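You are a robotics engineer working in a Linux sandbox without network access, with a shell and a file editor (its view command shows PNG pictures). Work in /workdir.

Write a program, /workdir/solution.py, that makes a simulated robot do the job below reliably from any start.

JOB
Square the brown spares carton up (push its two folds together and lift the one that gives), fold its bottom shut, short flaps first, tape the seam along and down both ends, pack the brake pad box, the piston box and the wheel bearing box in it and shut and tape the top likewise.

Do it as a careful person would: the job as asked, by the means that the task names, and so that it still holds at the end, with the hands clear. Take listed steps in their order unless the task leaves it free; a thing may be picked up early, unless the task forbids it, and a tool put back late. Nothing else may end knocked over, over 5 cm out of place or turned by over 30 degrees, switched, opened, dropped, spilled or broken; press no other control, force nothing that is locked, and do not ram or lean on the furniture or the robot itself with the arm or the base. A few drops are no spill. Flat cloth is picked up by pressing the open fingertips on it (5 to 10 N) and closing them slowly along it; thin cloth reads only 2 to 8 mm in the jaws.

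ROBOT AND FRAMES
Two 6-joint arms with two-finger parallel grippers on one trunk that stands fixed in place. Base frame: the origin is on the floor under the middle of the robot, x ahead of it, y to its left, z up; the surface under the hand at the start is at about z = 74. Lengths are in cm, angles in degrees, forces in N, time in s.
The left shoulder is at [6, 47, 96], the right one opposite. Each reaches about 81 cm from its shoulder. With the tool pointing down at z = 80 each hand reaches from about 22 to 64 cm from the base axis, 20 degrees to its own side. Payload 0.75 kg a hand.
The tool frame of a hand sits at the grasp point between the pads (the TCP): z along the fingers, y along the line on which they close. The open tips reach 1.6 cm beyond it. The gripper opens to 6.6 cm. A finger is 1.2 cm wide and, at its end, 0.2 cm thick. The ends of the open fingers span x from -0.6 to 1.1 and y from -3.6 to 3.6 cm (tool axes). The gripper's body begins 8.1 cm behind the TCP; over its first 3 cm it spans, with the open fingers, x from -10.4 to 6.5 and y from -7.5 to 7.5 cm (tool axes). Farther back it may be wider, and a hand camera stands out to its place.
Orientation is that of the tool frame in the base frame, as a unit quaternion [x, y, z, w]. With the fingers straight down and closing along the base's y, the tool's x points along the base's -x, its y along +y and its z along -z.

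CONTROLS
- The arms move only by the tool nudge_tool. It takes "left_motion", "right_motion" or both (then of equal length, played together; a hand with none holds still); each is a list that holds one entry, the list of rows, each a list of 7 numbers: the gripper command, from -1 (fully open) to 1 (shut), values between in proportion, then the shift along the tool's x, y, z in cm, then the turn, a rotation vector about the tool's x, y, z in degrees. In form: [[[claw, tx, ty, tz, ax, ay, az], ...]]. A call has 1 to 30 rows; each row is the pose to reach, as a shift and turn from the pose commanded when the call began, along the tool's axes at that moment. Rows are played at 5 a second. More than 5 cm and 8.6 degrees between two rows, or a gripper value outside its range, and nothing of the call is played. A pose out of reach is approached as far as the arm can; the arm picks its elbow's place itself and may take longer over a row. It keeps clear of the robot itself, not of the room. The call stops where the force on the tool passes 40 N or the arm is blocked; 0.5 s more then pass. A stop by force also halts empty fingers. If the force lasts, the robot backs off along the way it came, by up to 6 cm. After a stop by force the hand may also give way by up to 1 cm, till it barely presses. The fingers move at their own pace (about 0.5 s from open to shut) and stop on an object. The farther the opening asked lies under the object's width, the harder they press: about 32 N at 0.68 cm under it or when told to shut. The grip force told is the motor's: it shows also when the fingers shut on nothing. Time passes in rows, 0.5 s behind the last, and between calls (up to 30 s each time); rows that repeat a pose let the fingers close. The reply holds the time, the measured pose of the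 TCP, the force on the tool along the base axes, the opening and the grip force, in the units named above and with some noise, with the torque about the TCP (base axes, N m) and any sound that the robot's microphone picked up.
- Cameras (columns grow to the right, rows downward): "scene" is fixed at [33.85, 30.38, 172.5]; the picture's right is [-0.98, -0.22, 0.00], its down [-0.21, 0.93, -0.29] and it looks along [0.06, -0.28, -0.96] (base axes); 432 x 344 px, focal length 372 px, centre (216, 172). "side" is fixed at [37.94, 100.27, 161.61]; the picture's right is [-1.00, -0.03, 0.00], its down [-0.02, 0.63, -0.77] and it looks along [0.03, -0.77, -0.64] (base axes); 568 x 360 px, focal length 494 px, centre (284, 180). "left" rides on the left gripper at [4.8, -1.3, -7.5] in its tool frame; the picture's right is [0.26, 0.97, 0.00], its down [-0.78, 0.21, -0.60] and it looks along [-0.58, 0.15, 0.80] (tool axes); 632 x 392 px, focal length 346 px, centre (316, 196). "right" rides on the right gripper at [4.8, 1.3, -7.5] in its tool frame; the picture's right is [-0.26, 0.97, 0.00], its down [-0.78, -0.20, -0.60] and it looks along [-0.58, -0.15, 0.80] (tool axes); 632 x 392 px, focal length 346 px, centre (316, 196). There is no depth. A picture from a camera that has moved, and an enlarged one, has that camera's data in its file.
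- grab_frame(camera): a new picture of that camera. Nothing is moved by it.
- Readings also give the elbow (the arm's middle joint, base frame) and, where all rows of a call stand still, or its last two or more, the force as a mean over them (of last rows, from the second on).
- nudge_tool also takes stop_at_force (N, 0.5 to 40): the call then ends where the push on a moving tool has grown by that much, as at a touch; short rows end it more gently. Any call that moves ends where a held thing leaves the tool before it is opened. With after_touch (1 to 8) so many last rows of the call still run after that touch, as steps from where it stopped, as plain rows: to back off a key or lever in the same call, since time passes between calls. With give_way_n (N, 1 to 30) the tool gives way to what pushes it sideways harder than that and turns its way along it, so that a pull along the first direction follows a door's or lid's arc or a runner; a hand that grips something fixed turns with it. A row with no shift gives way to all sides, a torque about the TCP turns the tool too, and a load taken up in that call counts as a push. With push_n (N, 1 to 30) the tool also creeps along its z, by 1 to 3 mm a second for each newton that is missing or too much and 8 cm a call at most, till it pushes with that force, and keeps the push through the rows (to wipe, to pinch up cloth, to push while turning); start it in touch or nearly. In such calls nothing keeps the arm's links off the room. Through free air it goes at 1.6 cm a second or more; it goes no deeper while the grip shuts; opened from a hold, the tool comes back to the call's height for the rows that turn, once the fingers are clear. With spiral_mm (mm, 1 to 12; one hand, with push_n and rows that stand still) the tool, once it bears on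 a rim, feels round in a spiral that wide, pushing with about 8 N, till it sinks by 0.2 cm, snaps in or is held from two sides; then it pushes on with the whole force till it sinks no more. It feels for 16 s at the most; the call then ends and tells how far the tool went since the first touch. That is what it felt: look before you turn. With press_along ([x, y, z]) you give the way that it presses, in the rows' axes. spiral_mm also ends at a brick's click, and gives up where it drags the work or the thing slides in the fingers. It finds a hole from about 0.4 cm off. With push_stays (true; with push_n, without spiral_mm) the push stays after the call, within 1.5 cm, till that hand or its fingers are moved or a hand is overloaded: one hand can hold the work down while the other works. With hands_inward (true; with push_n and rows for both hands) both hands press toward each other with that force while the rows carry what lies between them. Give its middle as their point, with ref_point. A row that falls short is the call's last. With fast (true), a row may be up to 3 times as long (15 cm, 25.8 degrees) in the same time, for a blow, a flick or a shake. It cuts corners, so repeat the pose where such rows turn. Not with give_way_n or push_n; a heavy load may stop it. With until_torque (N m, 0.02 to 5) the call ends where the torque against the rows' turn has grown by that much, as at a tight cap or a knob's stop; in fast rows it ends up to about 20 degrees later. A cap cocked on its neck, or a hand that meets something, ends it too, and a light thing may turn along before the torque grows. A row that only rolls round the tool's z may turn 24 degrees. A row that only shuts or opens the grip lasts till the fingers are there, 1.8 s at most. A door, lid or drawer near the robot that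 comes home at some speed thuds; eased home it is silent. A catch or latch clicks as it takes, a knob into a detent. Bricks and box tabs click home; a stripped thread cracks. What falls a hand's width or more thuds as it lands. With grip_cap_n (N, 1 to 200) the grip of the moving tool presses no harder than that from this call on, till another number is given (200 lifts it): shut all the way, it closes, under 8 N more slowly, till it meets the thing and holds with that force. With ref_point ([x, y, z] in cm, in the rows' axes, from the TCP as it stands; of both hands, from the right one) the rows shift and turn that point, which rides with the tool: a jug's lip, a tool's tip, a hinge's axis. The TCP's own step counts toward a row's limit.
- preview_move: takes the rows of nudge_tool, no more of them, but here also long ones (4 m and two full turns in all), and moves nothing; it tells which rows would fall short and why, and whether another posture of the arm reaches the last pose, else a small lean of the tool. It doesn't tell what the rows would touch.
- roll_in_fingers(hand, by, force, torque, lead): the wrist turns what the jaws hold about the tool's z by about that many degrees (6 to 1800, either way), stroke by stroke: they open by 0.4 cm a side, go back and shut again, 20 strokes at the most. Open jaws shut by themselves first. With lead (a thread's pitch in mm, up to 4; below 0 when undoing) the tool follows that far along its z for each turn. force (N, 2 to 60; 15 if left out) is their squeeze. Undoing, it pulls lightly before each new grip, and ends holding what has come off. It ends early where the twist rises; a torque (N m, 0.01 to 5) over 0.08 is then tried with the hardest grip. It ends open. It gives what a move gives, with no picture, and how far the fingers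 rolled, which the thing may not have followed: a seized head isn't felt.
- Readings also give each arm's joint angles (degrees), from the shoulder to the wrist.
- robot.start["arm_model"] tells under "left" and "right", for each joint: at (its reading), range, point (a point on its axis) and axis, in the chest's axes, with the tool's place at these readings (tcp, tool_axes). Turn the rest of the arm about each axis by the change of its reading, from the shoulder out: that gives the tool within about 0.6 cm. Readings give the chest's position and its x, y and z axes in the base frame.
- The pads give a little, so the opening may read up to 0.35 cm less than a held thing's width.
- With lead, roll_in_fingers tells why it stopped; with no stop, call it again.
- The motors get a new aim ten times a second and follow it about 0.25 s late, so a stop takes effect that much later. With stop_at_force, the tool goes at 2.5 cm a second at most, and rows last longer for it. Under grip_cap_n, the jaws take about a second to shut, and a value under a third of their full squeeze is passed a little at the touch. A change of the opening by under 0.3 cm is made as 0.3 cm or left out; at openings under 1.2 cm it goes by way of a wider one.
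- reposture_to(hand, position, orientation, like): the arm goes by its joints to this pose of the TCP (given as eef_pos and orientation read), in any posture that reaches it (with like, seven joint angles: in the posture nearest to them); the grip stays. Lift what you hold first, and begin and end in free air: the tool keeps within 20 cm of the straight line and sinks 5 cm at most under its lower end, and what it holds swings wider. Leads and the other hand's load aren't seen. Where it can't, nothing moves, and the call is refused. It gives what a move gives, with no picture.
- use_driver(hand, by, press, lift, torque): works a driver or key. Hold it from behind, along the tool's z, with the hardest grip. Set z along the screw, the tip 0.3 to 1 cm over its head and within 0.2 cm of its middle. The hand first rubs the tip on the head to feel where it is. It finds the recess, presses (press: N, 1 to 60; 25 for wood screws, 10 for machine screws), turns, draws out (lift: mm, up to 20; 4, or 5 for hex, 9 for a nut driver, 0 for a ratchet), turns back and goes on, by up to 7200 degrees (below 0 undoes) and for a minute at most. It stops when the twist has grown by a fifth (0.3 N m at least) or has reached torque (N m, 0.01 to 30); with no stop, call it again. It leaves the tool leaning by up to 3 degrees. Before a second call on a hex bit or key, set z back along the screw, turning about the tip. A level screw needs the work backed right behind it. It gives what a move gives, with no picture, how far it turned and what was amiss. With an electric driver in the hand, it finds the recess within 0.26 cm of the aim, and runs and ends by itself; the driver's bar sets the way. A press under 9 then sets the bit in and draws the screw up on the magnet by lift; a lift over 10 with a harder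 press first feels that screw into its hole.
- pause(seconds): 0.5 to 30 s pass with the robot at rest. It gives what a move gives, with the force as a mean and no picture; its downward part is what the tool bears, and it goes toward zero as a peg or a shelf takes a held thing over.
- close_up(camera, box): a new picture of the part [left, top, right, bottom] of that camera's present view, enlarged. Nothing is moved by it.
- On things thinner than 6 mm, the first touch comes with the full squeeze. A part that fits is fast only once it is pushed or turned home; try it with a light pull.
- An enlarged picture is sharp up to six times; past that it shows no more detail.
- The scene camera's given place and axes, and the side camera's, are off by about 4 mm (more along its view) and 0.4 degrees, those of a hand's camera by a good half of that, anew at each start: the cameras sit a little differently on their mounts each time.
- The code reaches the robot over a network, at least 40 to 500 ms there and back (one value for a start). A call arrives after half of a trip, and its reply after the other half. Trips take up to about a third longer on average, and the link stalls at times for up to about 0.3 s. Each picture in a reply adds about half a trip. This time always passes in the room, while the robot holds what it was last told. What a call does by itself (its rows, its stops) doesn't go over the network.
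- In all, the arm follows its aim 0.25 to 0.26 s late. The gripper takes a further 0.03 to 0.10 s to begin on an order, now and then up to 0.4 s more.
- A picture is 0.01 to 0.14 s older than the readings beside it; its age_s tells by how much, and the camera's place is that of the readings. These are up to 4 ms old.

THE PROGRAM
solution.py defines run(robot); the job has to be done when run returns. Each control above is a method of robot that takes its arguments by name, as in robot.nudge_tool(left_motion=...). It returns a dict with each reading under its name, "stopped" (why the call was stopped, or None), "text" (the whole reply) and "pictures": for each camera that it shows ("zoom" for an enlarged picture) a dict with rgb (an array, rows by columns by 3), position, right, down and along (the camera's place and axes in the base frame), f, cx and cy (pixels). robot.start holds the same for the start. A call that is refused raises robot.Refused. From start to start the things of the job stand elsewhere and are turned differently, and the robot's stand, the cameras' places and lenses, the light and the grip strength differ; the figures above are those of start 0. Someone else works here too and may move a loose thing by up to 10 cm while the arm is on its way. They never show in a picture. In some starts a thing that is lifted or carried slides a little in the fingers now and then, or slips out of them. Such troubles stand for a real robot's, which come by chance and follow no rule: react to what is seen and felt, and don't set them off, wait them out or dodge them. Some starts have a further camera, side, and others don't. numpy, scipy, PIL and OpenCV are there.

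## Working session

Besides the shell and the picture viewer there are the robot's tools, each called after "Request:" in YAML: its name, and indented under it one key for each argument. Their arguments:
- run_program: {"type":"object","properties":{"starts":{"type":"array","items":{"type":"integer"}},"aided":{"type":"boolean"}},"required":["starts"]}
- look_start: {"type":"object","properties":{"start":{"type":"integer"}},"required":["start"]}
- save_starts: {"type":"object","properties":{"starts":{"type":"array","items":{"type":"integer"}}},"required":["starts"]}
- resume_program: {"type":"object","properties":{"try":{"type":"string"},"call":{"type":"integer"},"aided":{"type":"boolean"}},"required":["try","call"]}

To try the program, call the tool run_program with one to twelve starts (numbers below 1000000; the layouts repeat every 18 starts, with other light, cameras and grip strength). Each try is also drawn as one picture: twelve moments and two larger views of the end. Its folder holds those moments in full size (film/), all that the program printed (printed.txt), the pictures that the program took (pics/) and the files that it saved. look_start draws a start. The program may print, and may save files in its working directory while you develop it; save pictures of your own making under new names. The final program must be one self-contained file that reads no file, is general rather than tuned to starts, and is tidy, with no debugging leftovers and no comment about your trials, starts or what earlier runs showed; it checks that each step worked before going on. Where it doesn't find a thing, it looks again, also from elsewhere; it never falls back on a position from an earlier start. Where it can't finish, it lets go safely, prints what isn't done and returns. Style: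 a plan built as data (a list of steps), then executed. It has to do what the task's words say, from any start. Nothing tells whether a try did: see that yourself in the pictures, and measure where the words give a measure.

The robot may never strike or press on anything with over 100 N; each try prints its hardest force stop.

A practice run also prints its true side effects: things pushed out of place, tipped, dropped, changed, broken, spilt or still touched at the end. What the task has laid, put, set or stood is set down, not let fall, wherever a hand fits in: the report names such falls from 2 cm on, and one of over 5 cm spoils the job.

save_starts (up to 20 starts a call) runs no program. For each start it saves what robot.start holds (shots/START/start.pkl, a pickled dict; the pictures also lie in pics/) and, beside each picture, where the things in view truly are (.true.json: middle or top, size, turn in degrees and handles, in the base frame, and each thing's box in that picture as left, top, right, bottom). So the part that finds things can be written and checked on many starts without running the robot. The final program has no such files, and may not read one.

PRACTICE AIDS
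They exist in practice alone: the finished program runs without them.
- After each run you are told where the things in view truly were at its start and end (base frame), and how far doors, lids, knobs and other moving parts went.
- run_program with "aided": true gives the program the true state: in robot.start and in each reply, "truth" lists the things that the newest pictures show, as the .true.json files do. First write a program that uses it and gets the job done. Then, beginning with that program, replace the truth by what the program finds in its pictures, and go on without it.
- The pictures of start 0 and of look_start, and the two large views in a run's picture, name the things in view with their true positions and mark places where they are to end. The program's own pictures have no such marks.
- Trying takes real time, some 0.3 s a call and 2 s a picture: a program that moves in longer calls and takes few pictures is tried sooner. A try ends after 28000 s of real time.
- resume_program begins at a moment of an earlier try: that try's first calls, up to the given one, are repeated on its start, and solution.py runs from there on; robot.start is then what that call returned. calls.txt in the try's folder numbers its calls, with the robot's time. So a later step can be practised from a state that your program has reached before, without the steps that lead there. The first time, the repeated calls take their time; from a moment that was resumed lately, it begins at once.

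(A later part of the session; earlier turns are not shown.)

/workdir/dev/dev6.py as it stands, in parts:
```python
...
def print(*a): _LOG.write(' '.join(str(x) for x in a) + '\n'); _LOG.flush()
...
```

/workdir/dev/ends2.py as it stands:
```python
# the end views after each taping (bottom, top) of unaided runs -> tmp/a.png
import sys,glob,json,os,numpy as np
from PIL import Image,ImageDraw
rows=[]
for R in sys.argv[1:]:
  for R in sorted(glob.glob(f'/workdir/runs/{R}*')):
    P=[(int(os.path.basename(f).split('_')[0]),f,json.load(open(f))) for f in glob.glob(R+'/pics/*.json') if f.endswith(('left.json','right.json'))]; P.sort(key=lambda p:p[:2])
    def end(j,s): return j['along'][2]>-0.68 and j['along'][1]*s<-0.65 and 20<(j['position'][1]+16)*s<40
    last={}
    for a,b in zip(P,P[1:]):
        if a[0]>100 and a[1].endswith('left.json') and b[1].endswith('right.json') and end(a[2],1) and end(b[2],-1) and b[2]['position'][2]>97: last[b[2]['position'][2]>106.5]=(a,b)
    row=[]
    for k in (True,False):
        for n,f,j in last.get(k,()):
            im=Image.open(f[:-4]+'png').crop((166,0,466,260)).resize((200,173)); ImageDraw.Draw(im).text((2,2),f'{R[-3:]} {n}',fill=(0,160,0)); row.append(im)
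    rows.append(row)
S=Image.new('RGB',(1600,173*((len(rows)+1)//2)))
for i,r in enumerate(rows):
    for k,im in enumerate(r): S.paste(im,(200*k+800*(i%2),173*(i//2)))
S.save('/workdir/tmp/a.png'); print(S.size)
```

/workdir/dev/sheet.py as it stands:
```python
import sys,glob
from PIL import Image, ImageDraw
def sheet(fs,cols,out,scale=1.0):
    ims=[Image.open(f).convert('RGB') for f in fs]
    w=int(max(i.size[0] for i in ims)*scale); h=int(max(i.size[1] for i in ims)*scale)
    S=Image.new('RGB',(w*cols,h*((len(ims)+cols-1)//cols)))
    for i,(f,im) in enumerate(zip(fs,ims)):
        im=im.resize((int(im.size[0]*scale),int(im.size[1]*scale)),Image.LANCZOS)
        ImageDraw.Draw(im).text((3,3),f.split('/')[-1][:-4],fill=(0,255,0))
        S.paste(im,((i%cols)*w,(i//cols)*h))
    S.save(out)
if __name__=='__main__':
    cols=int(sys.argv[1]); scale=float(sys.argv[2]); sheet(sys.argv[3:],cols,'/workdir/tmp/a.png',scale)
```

View /workdir/tmp/a.png

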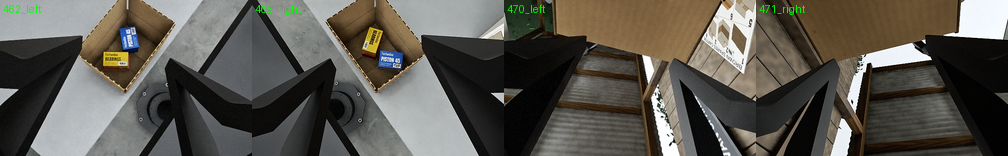

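Request:
run_program:
  starts: [158,159,160,161,162,163]

```text
start 158: the program ran to its end; ended at 1363 s after 576 calls; force stops 0; side effects: none; picture: runs/172_start158/film.png
truly, at the start (base frame, cm): brown spares carton middle [38.4, -17.4, 74.2], turned -108.0 degrees; brake pad box middle [53.7, 16.2, 75.5], turned -66.0 degrees; brown spares carton inside top [34.2, -16.0, 81.8], turned -108.0 degrees; piston box middle [35.0, 5.3, 76.6], turned 135.0 degrees; wheel bearing box middle [51.8, 4.1, 75.4], turned 164.0 degrees; brown spares carton left wall middle [39.4, -14.5, 74.8], turned to 2.0 degrees (shut 90.0, open 0.0); brown spares carton back wall middle [33.9, -31.7, 75.1], turned to 178.0 degrees (shut 90.0, open 0.0); brown spares carton left bottom flap middle [31.3, -11.9, 74.8], turned to 0.0 degrees (shut 90.0, open 0.0); brown spares carton front bottom flap middle [30.0, -14.7, 74.2], turned to 0.0 degrees (shut 90.0, open 0.0); brown spares carton left top flap middle [47.4, -17.1, 74.8], turned to 0.0 degrees (shut 90.0, open 0.0); brown spares carton back bottom flap middle [25.4, -29.0, 75.1], turned to 0.0 degrees (shut 90.0, open 0.0); brown spares carton front top flap middle [46.9, -20.1, 74.2], turned to 0.0 degrees (shut 90.0, open 0.0); brown spares carton back top flap middle [42.4, -34.3, 75.1], turned to 0.0 degrees (shut 90.0, open 0.0); brown spares carton right wall middle [33.0, -34.5, 74.4], turned to 2.0 degrees (shut 90.0, open 0.0); brown spares carton right bottom flap middle [24.9, -32.0, 74.4], turned to -0.0 degrees (shut 90.0, open 0.0); brown spares carton right top flap middle [41.1, -37.1, 74.4], turned to -0.0 degrees (shut 90.0, open 0.0)
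truly, at the end (base frame, cm): brown spares carton middle [46.9, -16.8, 79.2], turned -101.0 degrees; brake pad box middle [41.3, -11.7, 76.2], turned 27.0 degrees; brown spares carton inside top [39.4, -15.4, 74.8], turned -101.0 degrees; piston box middle [40.8, -20.4, 77.3], turned 128.0 degrees; wheel bearing box middle [41.5, -12.1, 79.1], turned -154.0 degrees; brown spares carton right top flap middle [38.1, -22.1, 83.9], turned to 90.0 degrees (shut 90.0, open 0.0); brown spares carton back top flap middle [35.6, -14.7, 84.3], turned to 89.8 degrees (shut 90.0, open 0.0); brown spares carton right wall middle [37.4, -25.9, 79.2], turned to 89.8 degrees (shut 90.0, open 0.0); brown spares carton front top flap middle [43.2, -16.1, 84.3], turned to 90.3 degrees (shut 90.0, open 0.0); brown spares carton back wall middle [31.8, -14.0, 79.2], turned to 90.2 degrees (shut 90.0, open 0.0); brown spares carton left top flap middle [40.7, -8.6, 83.9], turned to 90.0 degrees (shut 90.0, open 0.0); brown spares carton right bottom flap middle [38.1, -22.1, 74.5], turned to 89.7 degrees (shut 90.0, open 0.0); brown spares carton back bottom flap middle [35.6, -14.7, 74.2], turned to 90.0 degrees (shut 90.0, open 0.0); brown spares carton front bottom flap middle [43.2, -16.1, 74.2], turned to 90.0 degrees (shut 90.0, open 0.0); brown spares carton left wall middle [41.3, -4.9, 79.2], turned to 89.8 degrees (shut 90.0, open 0.0); brown spares carton left bottom flap middle [40.7, -8.6, 74.5], turned to 89.7 degrees (shut 90.0, open 0.0)
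truly, parts that move: brown spares carton left wall turns from 90 (shut) to 0 (open) degrees: 2 at the start, 2 to 135 on the way, 89.8 at the end; brown spares carton back wall turns from 90 (shut) to 0 (open) degrees: 178 at the start, 45 to 178 on the way, 90.2 at the end; brown spares carton left bottom flap turns from 90 (shut) to 0 (open) degrees: 0 at the start, 0 to 114.3 on the way, 89.7 at the end; brown spares carton front bottom flap turns from 90 (shut) to 0 (open) degrees: 0 at the start, 0 to 90.3 on the way, 90 at the end; brown spares carton left top flap turns from 90 (shut) to 0 (open) degrees: 0 at the start, 0 to 109.7 on the way, 90 at the end; brown spares carton back bottom flap turns from 90 (shut) to 0 (open) degrees: 0 at the start, 0 to 90.4 on the way, 90 at the end; brown spares carton front top flap turns from 90 (shut) to 0 (open) degrees: 0 at the start, -3.6 to 90.3 on the way, 90.3 at the end; brown spares carton back top flap turns from 90 (shut) to 0 (open) degrees: 0 at the start, -0.7 to 90.3 on the way, 89.8 at the end
The job is done.

start 159: the program ran to its end; ended at 1527 s after 684 calls; force stops 0; side effects: none; picture: runs/172_start159/film.png
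truly, at the start (base frame, cm): brown spares carton middle [32.6, -14.2, 74.2], turned -94.0 degrees; brake pad box middle [41.7, 5.9, 75.5], turned 36.0 degrees; brown spares carton inside top [28.1, -13.8, 81.8], turned -94.0 degrees; piston box middle [31.5, 15.6, 76.6], turned 107.0 degrees; wheel bearing box middle [55.3, 13.9, 75.4], turned 169.0 degrees; brown spares carton left wall middle [32.8, -11.1, 74.8], turned to 2.0 degrees (shut 90.0, open 0.0); brown spares carton left bottom flap middle [24.3, -10.6, 74.8], turned to 0.0 degrees (shut 90.0, open 0.0); brown spares carton front bottom flap middle [23.7, -13.5, 74.2], turned to 0.0 degrees (shut 90.0, open 0.0); brown spares carton left top flap middle [41.2, -11.7, 74.8], turned to 0.0 degrees (shut 90.0, open 0.0); brown spares carton front top flap middle [41.4, -14.8, 74.2], turned to 0.0 degrees (shut 90.0, open 0.0); brown spares carton back wall middle [31.5, -29.1, 75.1], turned to 178.0 degrees (shut 90.0, open 0.0); brown spares carton back bottom flap middle [22.7, -28.5, 75.1], turned to 0.0 degrees (shut 90.0, open 0.0); brown spares carton back top flap middle [40.4, -29.7, 75.1], turned to 0.0 degrees (shut 90.0, open 0.0); leaflet middle [69.8, -18.5, 87.3], turned -78.0 degrees
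truly, at the end (base frame, cm): brown spares carton middle [46.7, -17.3, 79.2], turned -101.0 degrees; brake pad box middle [41.5, -12.3, 76.2], turned 28.0 degrees; brown spares carton inside top [39.2, -15.8, 74.8], turned -101.0 degrees; piston box middle [40.4, -21.4, 77.3], turned -54.0 degrees; wheel bearing box middle [41.3, -12.4, 79.1], turned -154.0 degrees; brown spares carton right top flap middle [37.9, -22.6, 83.9], turned to 90.0 degrees (shut 90.0, open 0.0); brown spares carton back top flap middle [35.4, -15.2, 84.3], turned to 89.6 degrees (shut 90.0, open 0.0); brown spares carton right wall middle [37.1, -26.4, 79.2], turned to 89.6 degrees (shut 90.0, open 0.0); brown spares carton front top flap middle [43.0, -16.6, 84.3], turned to 90.3 degrees (shut 90.0, open 0.0); brown spares carton back wall middle [31.6, -14.4, 79.2], turned to 90.4 degrees (shut 90.0, open 0.0); brown spares carton left top flap middle [40.5, -9.1, 83.9], turned to 90.0 degrees (shut 90.0, open 0.0); brown spares carton back bottom flap middle [35.4, -15.2, 74.2], turned to 90.0 degrees (shut 90.0, open 0.0); brown spares carton front bottom flap middle [43.0, -16.6, 74.2], turned to 90.0 degrees (shut 90.0, open 0.0); brown spares carton left wall middle [41.2, -5.4, 79.2], turned to 89.6 degrees (shut 90.0, open 0.0); brown spares carton left bottom flap middle [40.5, -9.1, 74.5], turned to 89.7 degrees (shut 90.0, open 0.0); red tape gun middle [44.1, -52.8, 76.9], turned 0.0 degrees
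truly, parts that move: brown spares carton left wall turns from 90 (shut) to 0 (open) degrees: 2 at the start, 2 to 135 on the way, 89.6 at the end; brown spares carton left bottom flap turns from 90 (shut) to 0 (open) degrees: 0 at the start, 0 to 114.6 on the way, 89.7 at the end; brown spares carton front bottom flap turns from 90 (shut) to 0 (open) degrees: 0 at the start, 0 to 90.3 on the way, 90 at the end; brown spares carton left top flap turns from 90 (shut) to 0 (open) degrees: 0 at the start, 0 to 115.3 on the way, 90 at the end; brown spares carton front top flap turns from 90 (shut) to 0 (open) degrees: 0 at the start, -1.1 to 90.4 on the way, 90.3 at the end; brown spares carton back wall turns from 90 (shut) to 0 (open) degrees: 178 at the start, 45 to 178 on the way, 90.4 at the end; brown spares carton back bottom flap turns from 90 (shut) to 0 (open) degrees: 0 at the start, 0 to 90.4 on the way, 90 at the end; brown spares carton back top flap turns from 90 (shut) to 0 (open) degrees: 0 at the start, -1.3 to 90.3 on the way, 89.6 at the end
Trouble at "pack the wheel bearing box": stopped in row 5 (left hand): the held thing left the tool; the commanded pose is now the measured one
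Trouble at "tape its top": the tape does not hold the seam and both ends
The job is done.

start 160: the program ran to its end; ended at 1400 s after 617 calls; force stops 0; side effects: none; picture: runs/172_start160/film.png
truly, at the start (base frame, cm): brown spares carton middle [40.5, -11.3, 74.2], turned -71.0 degrees; brake pad box middle [48.1, 10.2, 75.5], turned -47.0 degrees; brown spares carton inside top [36.3, -12.7, 81.8], turned -71.0 degrees; piston box middle [50.6, 28.9, 76.6], turned -120.0 degrees; wheel bearing box middle [31.8, 26.4, 75.4], turned 34.0 degrees; brown spares carton left bottom flap middle [31.5, -11.1, 74.8], turned to 0.0 degrees (shut 90.0, open 0.0); brown spares carton front bottom flap middle [32.1, -14.1, 74.2], turned to 0.0 degrees (shut 90.0, open 0.0); brown spares carton left wall middle [39.6, -8.4, 74.8], turned to 2.0 degrees (shut 90.0, open 0.0); brown spares carton left top flap middle [47.6, -5.7, 74.8], turned to 0.0 degrees (shut 90.0, open 0.0); brown spares carton back bottom flap middle [36.9, -28.3, 75.1], turned to 0.0 degrees (shut 90.0, open 0.0); brown spares carton front top flap middle [49.0, -8.4, 74.2], turned to 0.0 degrees (shut 90.0, open 0.0); brown spares carton back wall middle [45.3, -25.5, 75.1], turned to 178.0 degrees (shut 90.0, open 0.0); brown spares carton right bottom flap middle [38.2, -31.1, 74.4], turned to -0.0 degrees (shut 90.0, open 0.0); brown spares carton right wall middle [46.3, -28.4, 74.4], turned to 2.0 degrees (shut 90.0, open 0.0); brown spares carton back top flap middle [53.7, -22.6, 75.1], turned to 0.0 degrees (shut 90.0, open 0.0)
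truly, at the end (base frame, cm): brown spares carton middle [47.3, -17.0, 79.2], turned -100.0 degrees; brake pad box middle [41.6, -12.2, 76.2], turned 27.0 degrees; brown spares carton inside top [39.7, -15.6, 74.8], turned -100.0 degrees; wheel bearing box middle [42.3, -11.7, 79.1], turned 28.0 degrees; brown spares carton right top flap middle [38.5, -22.4, 83.9], turned to 90.0 degrees (shut 90.0, open 0.0); brown spares carton back top flap middle [35.9, -15.0, 84.3], turned to 90.3 degrees (shut 90.0, open 0.0); brown spares carton right wall middle [37.9, -26.2, 79.2], turned to 89.7 degrees (shut 90.0, open 0.0); brown spares carton front top flap middle [43.5, -16.3, 84.3], turned to 90.3 degrees (shut 90.0, open 0.0); brown spares carton back wall middle [32.2, -14.3, 79.2], turned to 90.3 degrees (shut 90.0, open 0.0); brown spares carton left top flap middle [40.9, -8.9, 83.9], turned to 90.0 degrees (shut 90.0, open 0.0); brown spares carton back bottom flap middle [35.9, -15.0, 74.2], turned to 90.0 degrees (shut 90.0, open 0.0); brown spares carton front bottom flap middle [43.5, -16.3, 74.2], turned to 90.0 degrees (shut 90.0, open 0.0); red tape gun middle [44.2, -48.3, 76.9], turned -1.0 degrees; brown spares carton left wall middle [41.6, -5.1, 79.2], turned to 89.7 degrees (shut 90.0, open 0.0); brown spares carton left bottom flap middle [40.9, -8.9, 74.5], turned to 89.7 degrees (shut 90.0, open 0.0)
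truly, parts that move: brown spares carton left bottom flap turns from 90 (shut) to 0 (open) degrees: 0 at the start, 0 to 115.1 on the way, 89.7 at the end; brown spares carton front bottom flap turns from 90 (shut) to 0 (open) degrees: 0 at the start, 0 to 90.3 on the way, 90 at the end; brown spares carton left wall turns from 90 (shut) to 0 (open) degrees: 2 at the start, 2 to 134.4 on the way, 89.7 at the end; brown spares carton left top flap turns from 90 (shut) to 0 (open) degrees: 0 at the start, 0 to 112.8 on the way, 90 at the end; brown spares carton back bottom flap turns from 90 (shut) to 0 (open) degrees: 0 at the start, 0 to 90.4 on the way, 90 at the end; brown spares carton front top flap turns from 90 (shut) to 0 (open) degrees: 0 at the start, -1.7 to 90.3 on the way, 90.3 at the end; brown spares carton back wall turns from 90 (shut) to 0 (open) degrees: 178 at the start, 45.6 to 178 on the way, 90.3 at the end; brown spares carton right bottom flap turns from 90 (shut) to 0 (open) degrees: -0 at the start, -0 to 110 on the way, 89.7 at the end
Trouble at "pack the brake pad box": the brake pad box is not where it was seen
The job is done.

start 161: the program ran to its end; ended at 1365 s after 615 calls; force stops 0; side effects: none; picture: runs/172_start161/film.png
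truly, at the start (base frame, cm): brown spares carton middle [46.5, -11.1, 74.2], turned -84.0 degrees; brake pad box middle [30.4, 4.0, 75.5], turned 178.0 degrees; brown spares carton inside top [42.0, -11.5, 81.8], turned -84.0 degrees; piston box middle [33.1, 23.8, 76.6], turned -157.0 degrees; wheel bearing box middle [46.4, 8.3, 75.4], turned 114.0 degrees; brown spares carton left bottom flap middle [37.7, -8.9, 74.8], turned to 0.0 degrees (shut 90.0, open 0.0); brown spares carton front bottom flap middle [37.6, -11.9, 74.2], turned to 0.0 degrees (shut 90.0, open 0.0); brown spares carton back bottom flap middle [39.1, -26.9, 75.1], turned to 0.0 degrees (shut 90.0, open 0.0); brown spares carton right bottom flap middle [39.7, -29.8, 74.4], turned to -0.0 degrees (shut 90.0, open 0.0); brown spares carton left wall middle [46.2, -8.1, 74.8], turned to 2.0 degrees (shut 90.0, open 0.0); brown spares carton back wall middle [47.9, -26.0, 75.1], turned to 178.0 degrees (shut 90.0, open 0.0); brown spares carton right wall middle [48.2, -29.0, 74.4], turned to 2.0 degrees (shut 90.0, open 0.0); brown spares carton left top flap middle [54.6, -7.3, 74.8], turned to 0.0 degrees (shut 90.0, open 0.0); brown spares carton front top flap middle [55.3, -10.2, 74.2], turned to 0.0 degrees (shut 90.0, open 0.0); brown spares carton back top flap middle [56.7, -25.2, 75.1], turned to 0.0 degrees (shut 90.0, open 0.0); brown spares carton right top flap middle [56.6, -28.2, 74.4], turned to -0.0 degrees (shut 90.0, open 0.0)
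truly, at the end (base frame, cm): brown spares carton middle [46.6, -17.4, 79.2], turned -101.0 degrees; brake pad box middle [41.7, -12.4, 76.2], turned -154.0 degrees; brown spares carton inside top [39.1, -16.0, 74.8], turned -101.0 degrees; piston box middle [40.0, -21.0, 77.3], turned 126.0 degrees; wheel bearing box middle [41.3, -12.4, 79.1], turned -155.0 degrees; brown spares carton right top flap middle [37.8, -22.8, 83.9], turned to 89.6 degrees (shut 90.0, open 0.0); brown spares carton back top flap middle [35.2, -15.3, 84.4], turned to 89.0 degrees (shut 90.0, open 0.0); brown spares carton right wall middle [37.0, -26.5, 79.2], turned to 89.7 degrees (shut 90.0, open 0.0); brown spares carton front top flap middle [42.8, -16.7, 84.4], turned to 88.8 degrees (shut 90.0, open 0.0); brown spares carton back wall middle [31.5, -14.6, 79.2], turned to 90.3 degrees (shut 90.0, open 0.0); brown spares carton left top flap middle [40.3, -9.3, 83.9], turned to 89.6 degrees (shut 90.0, open 0.0); brown spares carton back bottom flap middle [35.2, -15.3, 74.2], turned to 90.0 degrees (shut 90.0, open 0.0); brown spares carton front bottom flap middle [42.8, -16.7, 74.2], turned to 90.0 degrees (shut 90.0, open 0.0); brown spares carton left wall middle [41.0, -5.5, 79.2], turned to 89.7 degrees (shut 90.0, open 0.0); brown spares carton left bottom flap middle [40.3, -9.3, 74.5], turned to 89.7 degrees (shut 90.0, open 0.0); red tape gun middle [43.7, -53.3, 76.9], turned -1.0 degrees
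truly, parts that move: brown spares carton left bottom flap turns from 90 (shut) to 0 (open) degrees: 0 at the start, 0 to 111.8 on the way, 89.7 at the end; brown spares carton front bottom flap turns from 90 (shut) to 0 (open) degrees: 0 at the start, 0 to 90.3 on the way, 90 at the end; brown spares carton back bottom flap turns from 90 (shut) to 0 (open) degrees: 0 at the start, 0 to 90.4 on the way, 90 at the end; brown spares carton right bottom flap turns from 90 (shut) to 0 (open) degrees: -0 at the start, -0 to 108.3 on the way, 89.7 at the end; brown spares carton left wall turns from 90 (shut) to 0 (open) degrees: 2 at the start, 2 to 134.2 on the way, 89.7 at the end; brown spares carton back wall turns from 90 (shut) to 0 (open) degrees: 178 at the start, 45.8 to 178 on the way, 90.3 at the end; brown spares carton right wall turns from 90 (shut) to 0 (open) degrees: 2 at the start, 2 to 134.2 on the way, 89.7 at the end; brown spares carton left top flap turns from 90 (shut) to 0 (open) degrees: 0 at the start, 0 to 108.7 on the way, 89.6 at the end
Trouble at "square the carton up": the fold has not given
The job is done.

start 162: the program ran to its end; ended at 1416 s after 688 calls; force stops 0; side effects: none; picture: runs/172_start162/film.png
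truly, at the start (base frame, cm): brown spares carton middle [44.7, -6.8, 74.2], turned -95.0 degrees; brake pad box middle [35.6, 30.8, 75.5], turned -66.0 degrees; brown spares carton inside top [40.2, -6.4, 81.8], turned -95.0 degrees; piston box middle [56.8, 17.9, 76.6], turned -100.0 degrees; wheel bearing box middle [49.8, 30.1, 75.4], turned -20.0 degrees; brown spares carton back bottom flap middle [34.5, -21.0, 75.1], turned to 0.0 degrees (shut 90.0, open 0.0); brown spares carton back wall middle [43.3, -21.8, 75.1], turned to 178.0 degrees (shut 90.0, open 0.0); brown spares carton front bottom flap middle [35.8, -6.1, 74.2], turned to 0.0 degrees (shut 90.0, open 0.0); brown spares carton left bottom flap middle [36.5, -3.1, 74.8], turned to 0.0 degrees (shut 90.0, open 0.0); brown spares carton left wall middle [44.9, -3.8, 74.8], turned to 2.0 degrees (shut 90.0, open 0.0); brown spares carton back top flap middle [52.2, -22.5, 75.1], turned to 0.0 degrees (shut 90.0, open 0.0); brown spares carton front top flap middle [53.5, -7.6, 74.2], turned to 0.0 degrees (shut 90.0, open 0.0); brown spares carton left top flap middle [53.4, -4.6, 74.8], turned to 0.0 degrees (shut 90.0, open 0.0); red tape gun middle [44.4, -43.5, 76.9], turned 0.0 degrees; leaflet middle [71.5, -12.5, 87.3], turned -109.0 degrees
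truly, at the end (base frame, cm): brown spares carton middle [47.6, -17.7, 79.2], turned -101.0 degrees; brake pad box middle [42.5, -12.5, 76.2], turned 28.0 degrees; brown spares carton inside top [40.1, -16.3, 74.8], turned -101.0 degrees; piston box middle [41.6, -20.9, 77.3], turned -54.0 degrees; wheel bearing box middle [42.6, -13.0, 79.1], turned 26.0 degrees; brown spares carton right top flap middle [38.7, -23.0, 83.9], turned to 89.8 degrees (shut 90.0, open 0.0); brown spares carton back top flap middle [36.2, -15.6, 84.3], turned to 90.1 degrees (shut 90.0, open 0.0); brown spares carton right wall middle [38.0, -26.8, 79.2], turned to 89.7 degrees (shut 90.0, open 0.0); brown spares carton front top flap middle [43.8, -17.0, 84.3], turned to 90.2 degrees (shut 90.0, open 0.0); brown spares carton back wall middle [32.5, -14.9, 79.2], turned to 90.3 degrees (shut 90.0, open 0.0); brown spares carton left top flap middle [41.4, -9.6, 83.9], turned to 89.8 degrees (shut 90.0, open 0.0); red tape gun middle [43.8, -43.0, 76.9], turned 0.0 degrees; brown spares carton back bottom flap middle [36.2, -15.6, 74.2], turned to 90.0 degrees (shut 90.0, open 0.0); brown spares carton front bottom flap middle [43.8, -17.0, 74.2], turned to 90.0 degrees (shut 90.0, open 0.0); brown spares carton left wall middle [42.1, -5.8, 79.2], turned to 89.7 degrees (shut 90.0, open 0.0); brown spares carton left bottom flap middle [41.4, -9.6, 74.5], turned to 89.7 degrees (shut 90.0, open 0.0)
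truly, parts that move: brown spares carton back bottom flap turns from 90 (shut) to 0 (open) degrees: 0 at the start, 0 to 90.4 on the way, 90 at the end; brown spares carton back wall turns from 90 (shut) to 0 (open) degrees: 178 at the start, 46 to 178 on the way, 90.3 at the end; brown spares carton front bottom flap turns from 90 (shut) to 0 (open) degrees: 0 at the start, 0 to 90.3 on the way, 90 at the end; brown spares carton left bottom flap turns from 90 (shut) to 0 (open) degrees: 0 at the start, 0 to 114.8 on the way, 89.7 at the end; brown spares carton left wall turns from 90 (shut) to 0 (open) degrees: 2 at the start, 2 to 134 on the way, 89.7 at the end; brown spares carton back top flap turns from 90 (shut) to 0 (open) degrees: 0 at the start, -0.8 to 90.1 on the way, 90.1 at the end; brown spares carton front top flap turns from 90 (shut) to 0 (open) degrees: 0 at the start, -2.4 to 90.3 on the way, 90.2 at the end; brown spares carton left top flap turns from 90 (shut) to 0 (open) degrees: 0 at the start, 0 to 111.2 on the way, 89.8 at the end
Trouble at "square the carton up": stopped in row 4 (left hand): the held thing left the tool; the commanded pose is now the measured one
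Trouble at "square the carton up": stopped in row 5 (left hand): the held thing left the tool; the commanded pose is now the measured one
Trouble at "pack the brake pad box": stopped in row 4 (left hand): the held thing left the tool; the commanded pose is now the measured one
Trouble at "pack the piston box": the fingers have not closed on the piston box
The job is done.

start 163: the program ran to its end; ended at 1418 s after 549 calls; force stops 0; side effects: none; picture: runs/172_start163/film.png
truly, at the start (base frame, cm): brown spares carton middle [44.7, -5.0, 74.2], turned -83.0 degrees; brake pad box middle [33.9, 24.3, 75.5], turned 130.0 degrees; brown spares carton inside top [40.3, -5.5, 81.8], turned -83.0 degrees; piston box middle [46.4, 15.0, 76.6], turned -125.0 degrees; wheel bearing box middle [60.1, 16.8, 75.4], turned -154.0 degrees; brown spares carton left bottom flap middle [35.9, -3.0, 74.8], turned to 0.0 degrees (shut 90.0, open 0.0); brown spares carton front bottom flap middle [35.9, -6.1, 74.2], turned to 0.0 degrees (shut 90.0, open 0.0); brown spares carton back bottom flap middle [37.8, -20.9, 75.1], turned to 0.0 degrees (shut 90.0, open 0.0); brown spares carton left wall middle [44.3, -2.0, 74.8], turned to 2.0 degrees (shut 90.0, open 0.0); brown spares carton right bottom flap middle [38.5, -23.9, 74.4], turned to -0.0 degrees (shut 90.0, open 0.0); brown spares carton back wall middle [46.6, -19.8, 75.1], turned to 178.0 degrees (shut 90.0, open 0.0); brown spares carton right wall middle [47.0, -22.8, 74.4], turned to 2.0 degrees (shut 90.0, open 0.0); brown spares carton left top flap middle [52.8, -0.9, 74.8], turned to 0.0 degrees (shut 90.0, open 0.0); brown spares carton front top flap middle [53.5, -3.8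, 74.2], turned to 0.0 degrees (shut 90.0, open 0.0); brown spares carton back top flap middle [55.4, -18.7, 75.1], turned to 0.0 degrees (shut 90.0, open 0.0); brown spares carton right top flap middle [55.4, -21.8, 74.4], turned to -0.0 degrees (shut 90.0, open 0.0)
truly, at the end (base frame, cm): brown spares carton middle [46.8, -17.4, 79.2], turned -101.0 degrees; brake pad box middle [41.1, -12.4, 76.2], turned 27.0 degrees; brown spares carton inside top [39.2, -16.0, 74.8], turned -101.0 degrees; piston box middle [40.3, -21.1, 77.3], turned 128.0 degrees; wheel bearing box middle [41.5, -12.6, 79.1], turned -155.0 degrees; brown spares carton right top flap middle [37.9, -22.7, 83.9], turned to 90.0 degrees (shut 90.0, open 0.0); brown spares carton back top flap middle [35.4, -15.3, 84.3], turned to 90.3 degrees (shut 90.0, open 0.0); brown spares carton right wall middle [37.2, -26.5, 79.2], turned to 89.7 degrees (shut 90.0, open 0.0); brown spares carton front top flap middle [43.0, -16.7, 84.3], turned to 90.3 degrees (shut 90.0, open 0.0); brown spares carton back wall middle [31.7, -14.6, 79.2], turned to 90.3 degrees (shut 90.0, open 0.0); brown spares carton left top flap middle [40.5, -9.3, 83.9], turned to 90.0 degrees (shut 90.0, open 0.0); brown spares carton right bottom flap middle [37.9, -22.7, 74.5], turned to 89.7 degrees (shut 90.0, open 0.0); brown spares carton back bottom flap middle [35.4, -15.3, 74.2], turned to 90.0 degrees (shut 90.0, open 0.0); brown spares carton front bottom flap middle [43.0, -16.7, 74.2], turned to 90.0 degrees (shut 90.0, open 0.0); red tape gun middle [48.2, -43.1, 76.9], turned 0.0 degrees; brown spares carton left wall middle [41.2, -5.5, 79.2], turned to 89.7 degrees (shut 90.0, open 0.0)
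truly, parts that move: brown spares carton left bottom flap turns from 90 (shut) to 0 (open) degrees: 0 at the start, 0 to 114.8 on the way, 89.7 at the end; brown spares carton front bottom flap turns from 90 (shut) to 0 (open) degrees: 0 at the start, 0 to 90.3 on the way, 90 at the end; brown spares carton back bottom flap turns from 90 (shut) to 0 (open) degrees: 0 at the start, 0 to 90.3 on the way, 90 at the end; brown spares carton left wall turns from 90 (shut) to 0 (open) degrees: 2 at the start, 2 to 134.8 on the way, 89.7 at the end; brown spares carton right bottom flap turns from 90 (shut) to 0 (open) degrees: -0 at the start, -0 to 114.6 on the way, 89.7 at the end; brown spares carton back wall turns from 90 (shut) to 0 (open) degrees: 178 at the start, 45.2 to 178 on the way, 90.3 at the end; brown spares carton right wall turns from 90 (shut) to 0 (open) degrees: 2 at the start, 2 to 134.8 on the way, 89.7 at the end; brown spares carton left top flap turns from 90 (shut) to 0 (open) degrees: 0 at the start, 0 to 114 on the way, 90 at the end
The job is done.
```

```bash
cd /workdir && python3 dev/ends2.py 172 && cp tmp/a.png tmp/b.png; R=runs/172_start159; paste <(grep grab_frame $R/calls.txt) <(ls $R/pics | grep png | grep -v ^000 | sort -n) | awk '$2>1150 {print $1, $2, $5}' | tr '\n' ';'; echo; python3 - <<'EOF'
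import glob,numpy as np,os
from PIL import Image
# last wide pictures of 160 that show blue and yellow together
out=[]
for f in sorted(glob.glob('/workdir/runs/172_start160/pics/*.png')):
    a=np.array(Image.open(f).convert('RGB')).astype(int); r,g,b=a[...,0],a[...,1],a[...,2]
    c=(slice(20,240),slice(200,440))
    if ((b-r>50)[c].sum()>800) and ((g-b>80)&(r-g<45))[c].sum()>500: out.append(os.path.basename(f))
print(out)
EOF
```

```text
(1600, 519)
508 1154.5 563_right.png;514 1167.5 569_left.png;515 1167.7 570_right.png;522 1180.9 577_right.png;525 1185.5 580_right.png;528 1190.3 584_right.png;532 1199.5 588_right.png;534 1201.7 590_right.png;536 1203.7 592_right.png;539 1212.9 595_right.png;563 1285.0 620_right.png;571 1302.0 628_right.png;574 1308.1 631_left.png;577 1312.5 634_right.png;580 1316.1 637_left.png;583 1320.6 641_right.png;588 1327.1 646_left.png;591 1328.9 649_right.png;594 1332.9 652_left.png;597 1337.6 655_right.png;600 1341.2 658_left.png;603 1345.8 661_right.png;606 1350.4 664_right.png;611 1362.5 669_left.png;612 1362.8 670_right.png;619 1375.8 677_right.png;622 1380.5 680_right.png;626 1386.1 684_right.png;630 1394.8 689_right.png;632 1398.2 691_right.png;635 1407.4 694_right.png;662 1484.1 722_right.png;670 1501.6 730_right.png;673 1507.6 733_left.png;676 1512.0 736_right.png;679 1515.7 739_left.png;682 1520.1 742_right.png;
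['078_left.png', '118_left.png', '184_left.png', '506_left.png', '509_right.png']
```

View /workdir/tmp/b.png

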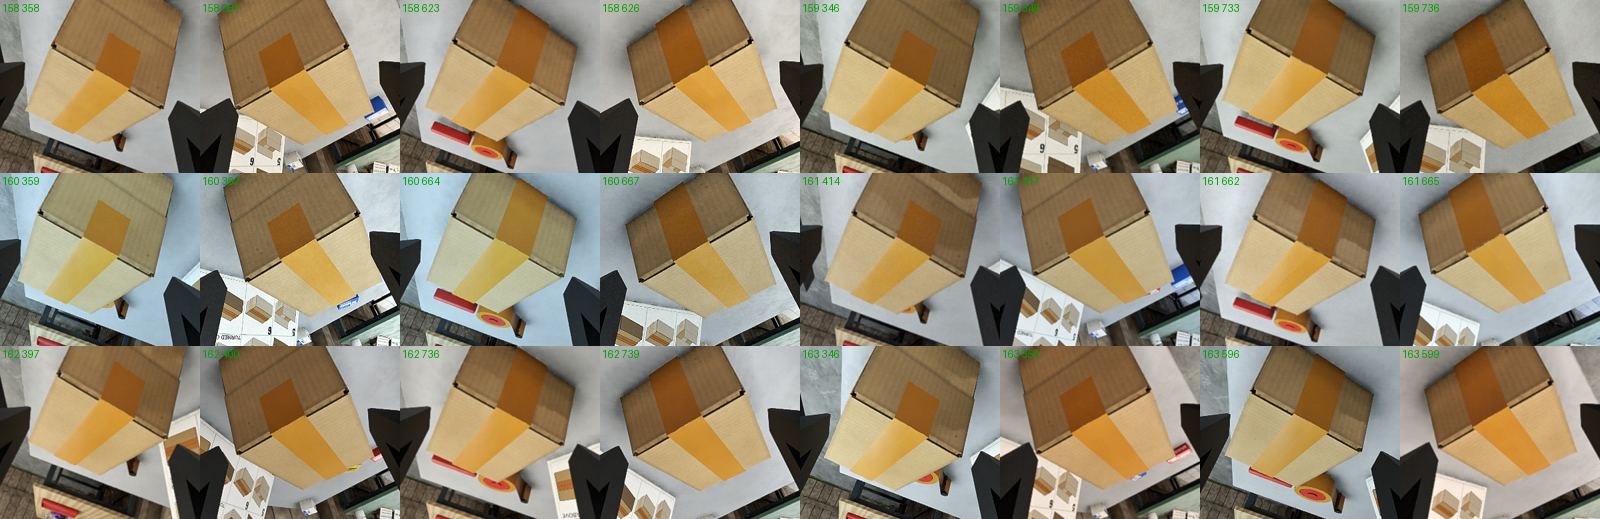

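```bash
cd /workdir && P=runs/172_start159/pics; python3 dev/sheet.py 3 0.7 $P/631_left.png $P/634_right.png runs/172_start160/pics/506_left.png $P/733_left.png $P/736_right.png $P/742_right.png
```

```text
(no output)
```

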